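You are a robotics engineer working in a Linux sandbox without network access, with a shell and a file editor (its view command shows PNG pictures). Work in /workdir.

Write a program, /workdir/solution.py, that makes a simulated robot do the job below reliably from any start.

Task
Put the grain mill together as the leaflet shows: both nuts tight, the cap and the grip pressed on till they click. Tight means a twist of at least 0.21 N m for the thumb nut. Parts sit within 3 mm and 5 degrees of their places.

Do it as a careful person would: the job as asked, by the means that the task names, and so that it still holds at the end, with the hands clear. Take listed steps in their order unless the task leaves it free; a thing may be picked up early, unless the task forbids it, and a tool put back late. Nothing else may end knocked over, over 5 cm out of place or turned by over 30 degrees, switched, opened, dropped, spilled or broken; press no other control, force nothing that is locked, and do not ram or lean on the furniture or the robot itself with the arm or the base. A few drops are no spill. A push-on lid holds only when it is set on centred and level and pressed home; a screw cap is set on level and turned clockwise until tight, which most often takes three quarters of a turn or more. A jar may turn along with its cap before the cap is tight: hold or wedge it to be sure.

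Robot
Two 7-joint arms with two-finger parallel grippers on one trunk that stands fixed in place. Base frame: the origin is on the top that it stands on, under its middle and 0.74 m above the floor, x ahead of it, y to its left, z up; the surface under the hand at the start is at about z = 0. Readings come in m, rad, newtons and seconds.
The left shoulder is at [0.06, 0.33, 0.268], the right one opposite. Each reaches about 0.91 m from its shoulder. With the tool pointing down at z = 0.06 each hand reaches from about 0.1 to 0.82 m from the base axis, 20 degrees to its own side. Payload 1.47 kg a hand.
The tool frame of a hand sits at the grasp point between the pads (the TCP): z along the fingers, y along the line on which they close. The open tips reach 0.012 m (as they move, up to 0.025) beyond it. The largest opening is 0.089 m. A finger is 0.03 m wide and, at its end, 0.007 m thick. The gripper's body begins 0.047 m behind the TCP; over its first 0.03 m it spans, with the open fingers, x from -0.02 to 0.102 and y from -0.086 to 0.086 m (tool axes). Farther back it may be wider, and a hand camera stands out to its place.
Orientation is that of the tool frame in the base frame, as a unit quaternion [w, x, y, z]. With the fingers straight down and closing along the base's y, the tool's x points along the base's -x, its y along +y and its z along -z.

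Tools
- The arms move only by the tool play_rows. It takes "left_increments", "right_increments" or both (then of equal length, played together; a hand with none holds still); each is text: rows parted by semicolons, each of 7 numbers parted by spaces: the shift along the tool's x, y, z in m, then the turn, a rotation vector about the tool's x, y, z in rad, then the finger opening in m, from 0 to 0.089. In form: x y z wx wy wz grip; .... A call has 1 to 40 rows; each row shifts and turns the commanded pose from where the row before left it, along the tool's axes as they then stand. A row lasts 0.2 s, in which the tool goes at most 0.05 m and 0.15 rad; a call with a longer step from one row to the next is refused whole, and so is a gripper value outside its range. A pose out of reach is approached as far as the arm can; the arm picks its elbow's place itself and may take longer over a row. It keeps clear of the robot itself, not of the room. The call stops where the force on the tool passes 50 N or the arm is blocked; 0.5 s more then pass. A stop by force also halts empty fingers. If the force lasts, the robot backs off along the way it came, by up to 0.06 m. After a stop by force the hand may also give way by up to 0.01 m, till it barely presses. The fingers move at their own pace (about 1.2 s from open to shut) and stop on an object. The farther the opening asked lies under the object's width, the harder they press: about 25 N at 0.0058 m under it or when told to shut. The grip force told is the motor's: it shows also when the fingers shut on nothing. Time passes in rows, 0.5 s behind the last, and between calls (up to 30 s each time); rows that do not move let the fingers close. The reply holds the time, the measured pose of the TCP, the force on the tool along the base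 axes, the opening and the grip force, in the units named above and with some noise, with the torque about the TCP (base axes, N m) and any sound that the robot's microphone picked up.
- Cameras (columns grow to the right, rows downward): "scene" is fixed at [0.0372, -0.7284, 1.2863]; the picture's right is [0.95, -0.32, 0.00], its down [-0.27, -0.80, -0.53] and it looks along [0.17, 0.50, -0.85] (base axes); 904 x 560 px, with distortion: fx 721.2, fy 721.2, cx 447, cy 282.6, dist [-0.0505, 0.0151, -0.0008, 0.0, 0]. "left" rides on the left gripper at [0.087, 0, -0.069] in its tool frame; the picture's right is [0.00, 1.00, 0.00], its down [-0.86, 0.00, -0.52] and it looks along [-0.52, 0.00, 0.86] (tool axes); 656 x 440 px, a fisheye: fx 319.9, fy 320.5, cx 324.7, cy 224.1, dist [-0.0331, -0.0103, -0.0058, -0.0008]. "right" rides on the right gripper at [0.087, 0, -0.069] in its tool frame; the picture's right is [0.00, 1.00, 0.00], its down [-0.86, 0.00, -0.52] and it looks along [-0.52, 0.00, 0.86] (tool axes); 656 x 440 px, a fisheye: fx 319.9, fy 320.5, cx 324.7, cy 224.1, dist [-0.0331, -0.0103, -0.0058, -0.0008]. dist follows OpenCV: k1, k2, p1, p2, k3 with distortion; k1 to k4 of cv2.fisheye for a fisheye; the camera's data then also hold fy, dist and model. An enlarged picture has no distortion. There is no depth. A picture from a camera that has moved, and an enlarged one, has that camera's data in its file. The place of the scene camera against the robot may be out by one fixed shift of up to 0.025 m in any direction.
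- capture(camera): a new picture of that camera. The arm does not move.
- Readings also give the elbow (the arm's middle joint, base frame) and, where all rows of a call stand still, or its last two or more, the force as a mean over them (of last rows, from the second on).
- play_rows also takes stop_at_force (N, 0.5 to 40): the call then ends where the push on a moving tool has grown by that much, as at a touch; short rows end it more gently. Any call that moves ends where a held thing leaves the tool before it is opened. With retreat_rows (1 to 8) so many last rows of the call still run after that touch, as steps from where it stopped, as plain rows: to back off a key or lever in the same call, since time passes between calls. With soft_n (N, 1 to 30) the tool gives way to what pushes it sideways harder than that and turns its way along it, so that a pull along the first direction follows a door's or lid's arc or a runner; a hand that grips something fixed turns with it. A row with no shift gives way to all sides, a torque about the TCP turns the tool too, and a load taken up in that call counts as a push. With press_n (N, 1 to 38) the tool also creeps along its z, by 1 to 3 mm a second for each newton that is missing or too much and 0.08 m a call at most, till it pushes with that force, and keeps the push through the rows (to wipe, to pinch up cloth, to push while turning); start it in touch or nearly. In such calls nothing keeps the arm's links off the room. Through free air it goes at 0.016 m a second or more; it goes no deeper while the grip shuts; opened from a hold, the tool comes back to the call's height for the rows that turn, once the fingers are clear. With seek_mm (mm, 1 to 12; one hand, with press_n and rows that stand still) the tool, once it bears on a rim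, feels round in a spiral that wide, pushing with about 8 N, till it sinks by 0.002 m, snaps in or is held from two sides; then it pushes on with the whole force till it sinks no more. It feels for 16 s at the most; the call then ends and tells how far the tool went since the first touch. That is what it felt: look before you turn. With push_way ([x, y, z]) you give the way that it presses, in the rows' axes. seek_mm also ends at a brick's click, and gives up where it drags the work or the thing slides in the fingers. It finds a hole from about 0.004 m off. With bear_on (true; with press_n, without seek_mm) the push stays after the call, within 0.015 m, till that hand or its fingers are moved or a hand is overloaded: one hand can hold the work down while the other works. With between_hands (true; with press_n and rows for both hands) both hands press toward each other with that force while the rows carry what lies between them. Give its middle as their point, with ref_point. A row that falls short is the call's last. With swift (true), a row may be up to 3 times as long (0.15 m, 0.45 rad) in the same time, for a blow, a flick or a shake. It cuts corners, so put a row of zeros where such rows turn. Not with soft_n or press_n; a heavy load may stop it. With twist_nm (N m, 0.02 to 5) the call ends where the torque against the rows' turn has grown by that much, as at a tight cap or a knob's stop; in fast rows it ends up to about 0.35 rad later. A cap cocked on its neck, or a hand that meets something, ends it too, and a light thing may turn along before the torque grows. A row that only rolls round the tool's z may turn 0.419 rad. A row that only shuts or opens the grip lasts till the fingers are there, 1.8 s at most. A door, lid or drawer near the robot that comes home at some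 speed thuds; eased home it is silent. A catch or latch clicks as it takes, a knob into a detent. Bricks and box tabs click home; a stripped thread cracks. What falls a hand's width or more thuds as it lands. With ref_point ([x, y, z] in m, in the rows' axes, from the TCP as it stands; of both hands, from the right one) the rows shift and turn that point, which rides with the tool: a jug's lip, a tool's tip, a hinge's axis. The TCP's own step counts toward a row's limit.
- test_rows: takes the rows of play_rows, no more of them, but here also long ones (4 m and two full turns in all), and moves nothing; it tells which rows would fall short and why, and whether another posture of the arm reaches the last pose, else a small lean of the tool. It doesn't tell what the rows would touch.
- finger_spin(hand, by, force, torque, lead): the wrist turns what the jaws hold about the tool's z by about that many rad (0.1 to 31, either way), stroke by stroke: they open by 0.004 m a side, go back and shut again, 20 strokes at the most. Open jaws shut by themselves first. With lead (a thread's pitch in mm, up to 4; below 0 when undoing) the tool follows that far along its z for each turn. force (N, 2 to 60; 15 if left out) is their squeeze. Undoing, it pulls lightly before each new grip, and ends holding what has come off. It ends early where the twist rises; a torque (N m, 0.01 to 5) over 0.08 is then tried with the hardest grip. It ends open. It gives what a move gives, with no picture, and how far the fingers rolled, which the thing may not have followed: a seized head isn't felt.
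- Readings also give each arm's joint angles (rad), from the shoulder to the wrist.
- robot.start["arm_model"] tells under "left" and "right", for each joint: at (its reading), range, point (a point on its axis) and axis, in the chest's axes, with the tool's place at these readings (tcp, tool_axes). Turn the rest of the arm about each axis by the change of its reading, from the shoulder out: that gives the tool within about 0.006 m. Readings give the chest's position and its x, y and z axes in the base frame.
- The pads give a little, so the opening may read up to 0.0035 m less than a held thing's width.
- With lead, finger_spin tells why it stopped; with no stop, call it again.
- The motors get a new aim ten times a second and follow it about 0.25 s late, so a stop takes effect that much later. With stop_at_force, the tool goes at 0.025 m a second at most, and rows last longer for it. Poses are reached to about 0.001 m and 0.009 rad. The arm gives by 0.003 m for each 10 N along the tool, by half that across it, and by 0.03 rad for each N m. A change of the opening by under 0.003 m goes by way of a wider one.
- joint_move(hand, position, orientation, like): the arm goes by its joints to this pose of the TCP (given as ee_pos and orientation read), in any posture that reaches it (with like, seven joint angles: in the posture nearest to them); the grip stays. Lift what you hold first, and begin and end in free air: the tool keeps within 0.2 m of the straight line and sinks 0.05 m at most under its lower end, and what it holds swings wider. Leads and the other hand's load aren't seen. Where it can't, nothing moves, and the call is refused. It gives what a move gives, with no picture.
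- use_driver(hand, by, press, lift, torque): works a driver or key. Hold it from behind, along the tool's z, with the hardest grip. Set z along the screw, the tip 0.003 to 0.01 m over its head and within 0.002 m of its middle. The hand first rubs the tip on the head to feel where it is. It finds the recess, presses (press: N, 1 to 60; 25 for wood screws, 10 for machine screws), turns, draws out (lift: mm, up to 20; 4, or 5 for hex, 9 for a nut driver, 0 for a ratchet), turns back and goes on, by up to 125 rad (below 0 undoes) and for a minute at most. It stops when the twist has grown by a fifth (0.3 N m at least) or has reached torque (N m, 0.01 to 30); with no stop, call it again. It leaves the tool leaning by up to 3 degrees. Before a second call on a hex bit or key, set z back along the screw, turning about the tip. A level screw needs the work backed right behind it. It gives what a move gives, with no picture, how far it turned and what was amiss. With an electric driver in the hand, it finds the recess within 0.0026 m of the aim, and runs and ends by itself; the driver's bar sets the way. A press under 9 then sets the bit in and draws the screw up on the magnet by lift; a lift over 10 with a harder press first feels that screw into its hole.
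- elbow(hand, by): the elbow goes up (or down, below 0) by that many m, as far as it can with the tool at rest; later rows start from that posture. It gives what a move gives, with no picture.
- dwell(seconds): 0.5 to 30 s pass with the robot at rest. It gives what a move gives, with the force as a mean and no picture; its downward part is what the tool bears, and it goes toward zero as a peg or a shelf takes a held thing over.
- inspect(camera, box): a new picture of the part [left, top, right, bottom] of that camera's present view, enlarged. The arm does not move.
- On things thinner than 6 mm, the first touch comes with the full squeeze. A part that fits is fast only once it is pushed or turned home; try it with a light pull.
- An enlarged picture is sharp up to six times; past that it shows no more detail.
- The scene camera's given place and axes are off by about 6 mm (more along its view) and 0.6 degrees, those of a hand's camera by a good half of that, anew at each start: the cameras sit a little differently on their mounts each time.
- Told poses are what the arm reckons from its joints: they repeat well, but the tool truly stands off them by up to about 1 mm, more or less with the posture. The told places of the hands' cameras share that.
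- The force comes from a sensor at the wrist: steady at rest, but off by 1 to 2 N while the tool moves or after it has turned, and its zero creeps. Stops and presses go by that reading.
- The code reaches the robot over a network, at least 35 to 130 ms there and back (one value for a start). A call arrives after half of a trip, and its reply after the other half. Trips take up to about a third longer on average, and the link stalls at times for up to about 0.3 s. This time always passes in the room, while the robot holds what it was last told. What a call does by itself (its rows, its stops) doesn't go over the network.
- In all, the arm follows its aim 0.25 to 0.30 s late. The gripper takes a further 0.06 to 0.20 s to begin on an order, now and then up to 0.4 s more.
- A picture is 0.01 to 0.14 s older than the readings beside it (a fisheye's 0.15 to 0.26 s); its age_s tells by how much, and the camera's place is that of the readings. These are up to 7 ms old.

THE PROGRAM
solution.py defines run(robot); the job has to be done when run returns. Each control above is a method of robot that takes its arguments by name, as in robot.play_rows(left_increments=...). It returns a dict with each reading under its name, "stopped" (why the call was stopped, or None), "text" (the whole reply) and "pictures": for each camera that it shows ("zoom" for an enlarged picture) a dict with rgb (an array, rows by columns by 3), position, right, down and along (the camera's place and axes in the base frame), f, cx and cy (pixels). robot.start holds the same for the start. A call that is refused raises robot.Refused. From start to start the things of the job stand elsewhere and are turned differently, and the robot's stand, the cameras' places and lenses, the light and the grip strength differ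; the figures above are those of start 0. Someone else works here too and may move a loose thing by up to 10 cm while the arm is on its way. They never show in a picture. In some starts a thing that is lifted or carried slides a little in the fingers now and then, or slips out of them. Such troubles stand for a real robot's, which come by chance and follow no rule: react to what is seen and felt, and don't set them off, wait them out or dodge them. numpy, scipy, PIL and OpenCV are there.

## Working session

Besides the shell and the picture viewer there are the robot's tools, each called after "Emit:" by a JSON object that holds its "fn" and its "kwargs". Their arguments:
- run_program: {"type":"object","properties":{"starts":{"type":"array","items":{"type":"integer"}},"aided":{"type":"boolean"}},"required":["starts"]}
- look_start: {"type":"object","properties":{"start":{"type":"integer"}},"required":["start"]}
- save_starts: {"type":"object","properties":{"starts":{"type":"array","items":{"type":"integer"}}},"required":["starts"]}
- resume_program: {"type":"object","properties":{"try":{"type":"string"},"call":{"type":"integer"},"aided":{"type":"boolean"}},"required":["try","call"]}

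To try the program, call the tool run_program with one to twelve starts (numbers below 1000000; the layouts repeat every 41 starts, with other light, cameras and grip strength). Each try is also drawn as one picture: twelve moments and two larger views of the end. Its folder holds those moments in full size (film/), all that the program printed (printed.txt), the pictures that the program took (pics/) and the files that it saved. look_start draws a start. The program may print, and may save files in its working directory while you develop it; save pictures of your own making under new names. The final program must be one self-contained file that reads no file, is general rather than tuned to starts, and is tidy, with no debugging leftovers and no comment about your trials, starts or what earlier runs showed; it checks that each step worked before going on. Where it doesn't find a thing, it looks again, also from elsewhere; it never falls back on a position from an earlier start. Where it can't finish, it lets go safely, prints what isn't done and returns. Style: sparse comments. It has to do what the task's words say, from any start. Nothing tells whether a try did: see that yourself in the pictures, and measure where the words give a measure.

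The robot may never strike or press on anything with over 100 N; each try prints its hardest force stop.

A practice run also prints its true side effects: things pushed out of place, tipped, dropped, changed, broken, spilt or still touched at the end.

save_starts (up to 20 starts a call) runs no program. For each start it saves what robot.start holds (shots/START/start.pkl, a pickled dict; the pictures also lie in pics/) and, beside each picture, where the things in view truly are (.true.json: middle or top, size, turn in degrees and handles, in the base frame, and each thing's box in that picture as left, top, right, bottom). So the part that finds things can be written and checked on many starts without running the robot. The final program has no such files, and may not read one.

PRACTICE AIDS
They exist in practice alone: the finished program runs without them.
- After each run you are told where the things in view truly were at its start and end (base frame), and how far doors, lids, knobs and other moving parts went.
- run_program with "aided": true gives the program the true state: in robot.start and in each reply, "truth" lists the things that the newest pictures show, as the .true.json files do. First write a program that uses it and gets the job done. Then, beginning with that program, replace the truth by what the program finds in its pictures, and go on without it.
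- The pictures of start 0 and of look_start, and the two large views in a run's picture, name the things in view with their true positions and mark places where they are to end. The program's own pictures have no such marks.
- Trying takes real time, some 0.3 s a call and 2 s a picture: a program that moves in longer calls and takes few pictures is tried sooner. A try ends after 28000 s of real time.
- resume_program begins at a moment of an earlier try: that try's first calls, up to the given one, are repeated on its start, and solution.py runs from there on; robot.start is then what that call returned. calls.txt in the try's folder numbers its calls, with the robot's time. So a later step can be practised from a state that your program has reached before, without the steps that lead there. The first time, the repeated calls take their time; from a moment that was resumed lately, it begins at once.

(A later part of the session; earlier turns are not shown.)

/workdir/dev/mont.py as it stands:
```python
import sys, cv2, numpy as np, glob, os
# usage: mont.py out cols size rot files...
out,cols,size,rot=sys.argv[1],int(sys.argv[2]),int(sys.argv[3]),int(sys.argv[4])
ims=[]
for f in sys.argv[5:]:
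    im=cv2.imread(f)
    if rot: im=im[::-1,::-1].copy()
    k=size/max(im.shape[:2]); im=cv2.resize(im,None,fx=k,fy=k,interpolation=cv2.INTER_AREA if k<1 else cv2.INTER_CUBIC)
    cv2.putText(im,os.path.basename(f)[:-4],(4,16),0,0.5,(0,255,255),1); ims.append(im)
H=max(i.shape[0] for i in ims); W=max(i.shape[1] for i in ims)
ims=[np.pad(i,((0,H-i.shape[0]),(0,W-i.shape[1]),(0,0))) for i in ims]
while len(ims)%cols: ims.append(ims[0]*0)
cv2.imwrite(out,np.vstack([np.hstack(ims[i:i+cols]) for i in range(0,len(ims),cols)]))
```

View /workdir/tmp/a.png

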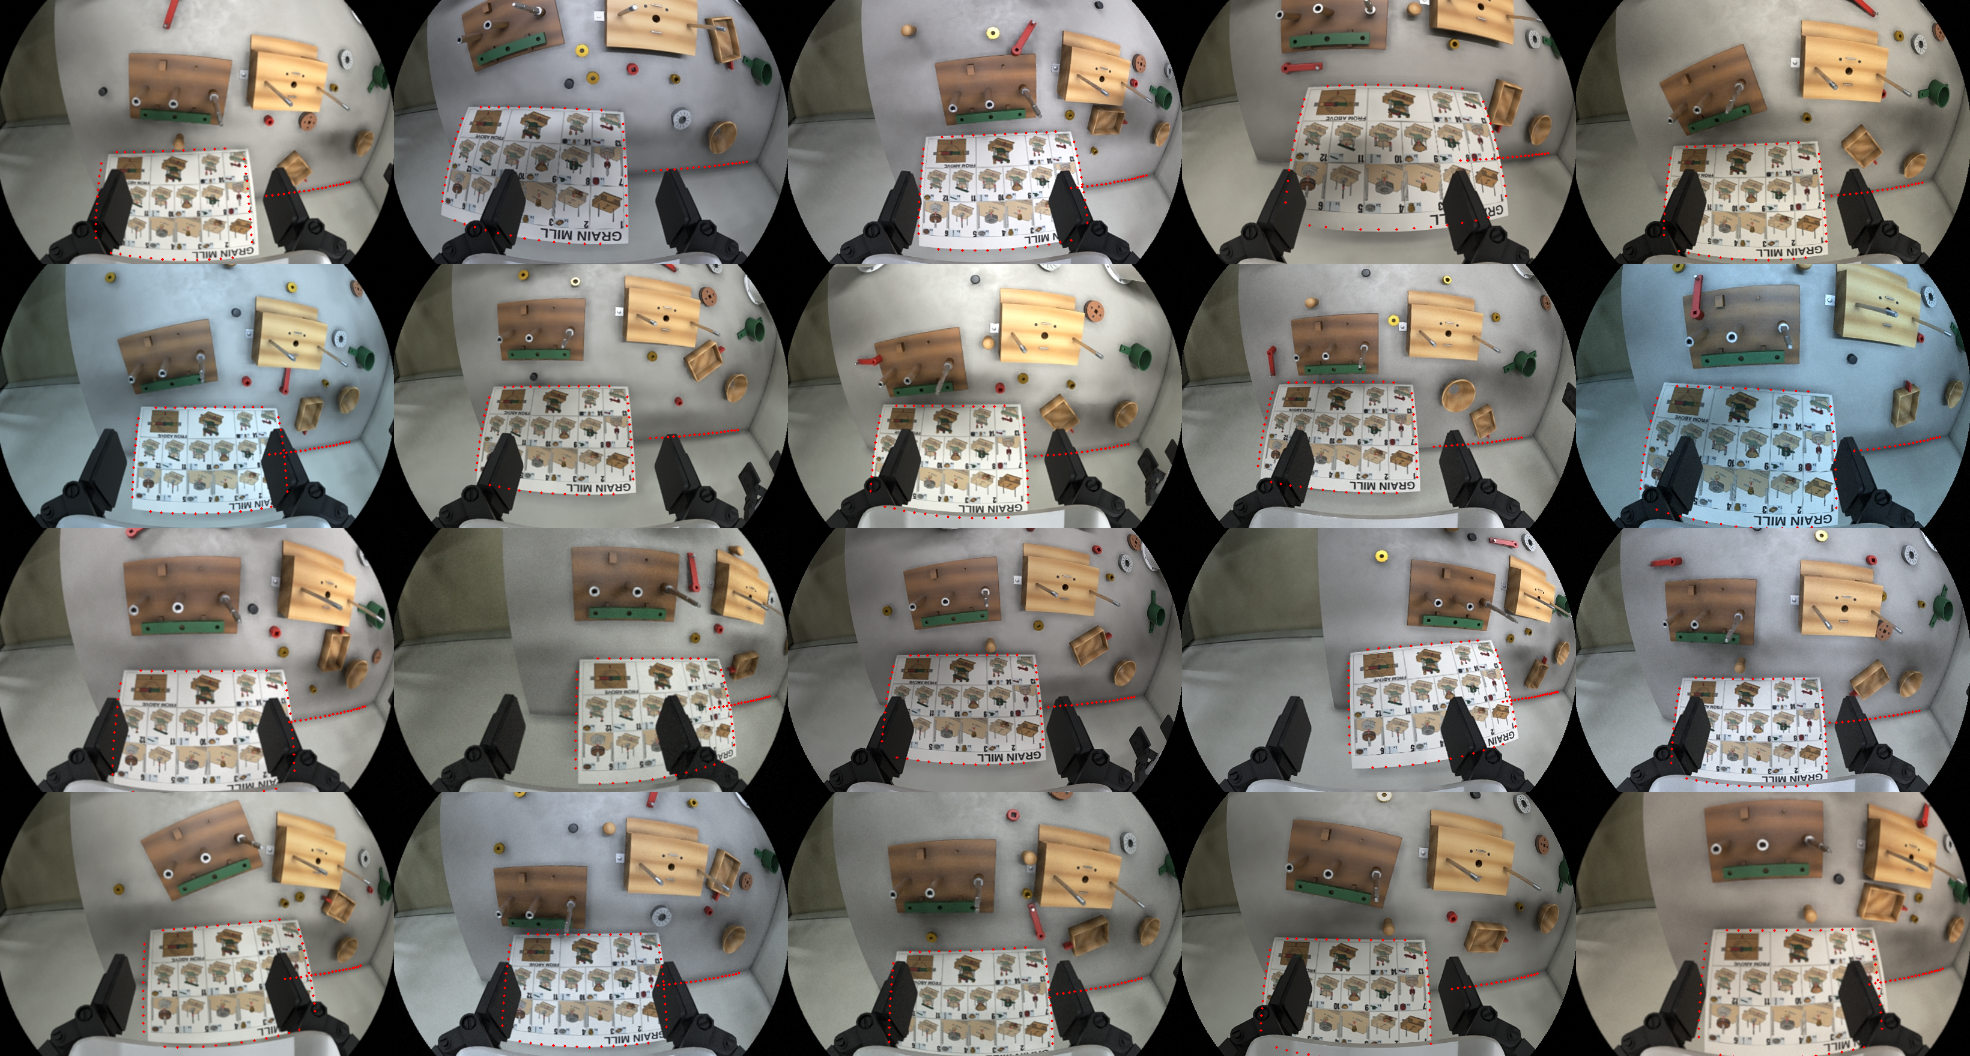

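```bash
cd /workdir && df -h . | tail -1; du -sh runs/*; ls runs/006_start0/pics | head -8; head -12 runs/006_start0/calls.txt | cut -c1-200; head -5 runs/006_start0/printed.txt | cut -c1-300
```

```text
/dev/vda        252G  1.7G   80G   2% /
12M	runs/002_start0
9.5M	runs/003_start0
37M	runs/004_start0
36M	runs/005_start0
22M	runs/006_start0
000_left.json
000_left.png
000_right.json
000_right.png
000_scene.json
000_scene.png
003_zoom.json
003_zoom.png
1 1.7 s joint_move
2 4.0 s play_rows
3 4.1 s inspect
4 6.0 s play_rows
5 8.4 s joint_move
6 10.0 s play_rows
7 10.2 s inspect
8 11.9 s play_rows
9 15.7 s joint_move
10 17.0 s play_rows
11 17.1 s inspect
12 18.4 s play_rows
fly left [421.07 414.16 270.  ] [ 0.12 -0.83 -0.32  2.79 -0.61  0.62 -2.56] dq 0.03 [ 0.03 -0.16  0.5 ] [ 0.06  0.27 -0.04] 1.7 2.0 
fly left [547.   325.99 270.  ] [ 0.26  0.13  0.03  1.84 -0.6   1.4  -1.12] dq 0.03 [-0.1  -0.39 -0.3 ] [ 0.31  0.13 -0.13] 2.4 2.5 
fly left [279.   446.35 270.  ] [-0.12 -0.95  0.02  2.71 -0.42  1.35  1.55] dq 0.04 [0.4  0.05 0.1 ] [-0.17 -0.18  0.04] 3.8 4.5 
fly left [279.   420.38 270.  ] [-0.37 -0.87 -0.01  2.61 -0.01  1.4  -1.95] dq 0.02 [ 0.   -0.38 -0.1 ] [ 0.16 -0.   -0.16] 4.8 5.3 
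fly left [386.97 468.   270.  ] [-0.32 -0.06  0.01  1.97 -0.13  1.66 -0.3 ] dq 0.01 [ 0.13  0.3  -0.1 ] [-0.14  0.07 -0.09] 2.7 3.0 
```

```bash
cd /workdir && python dev/mont.py tmp/a.png 3 640 1 runs/006_start0/s_leaf0.png runs/006_start0/s_spindle0.png runs/006_start0/s_spindle1.png runs/006_start0/s_keys0.png runs/006_start0/s_crank0.png runs/006_start0/s_pillar0.png
```

```text
(no output)
```

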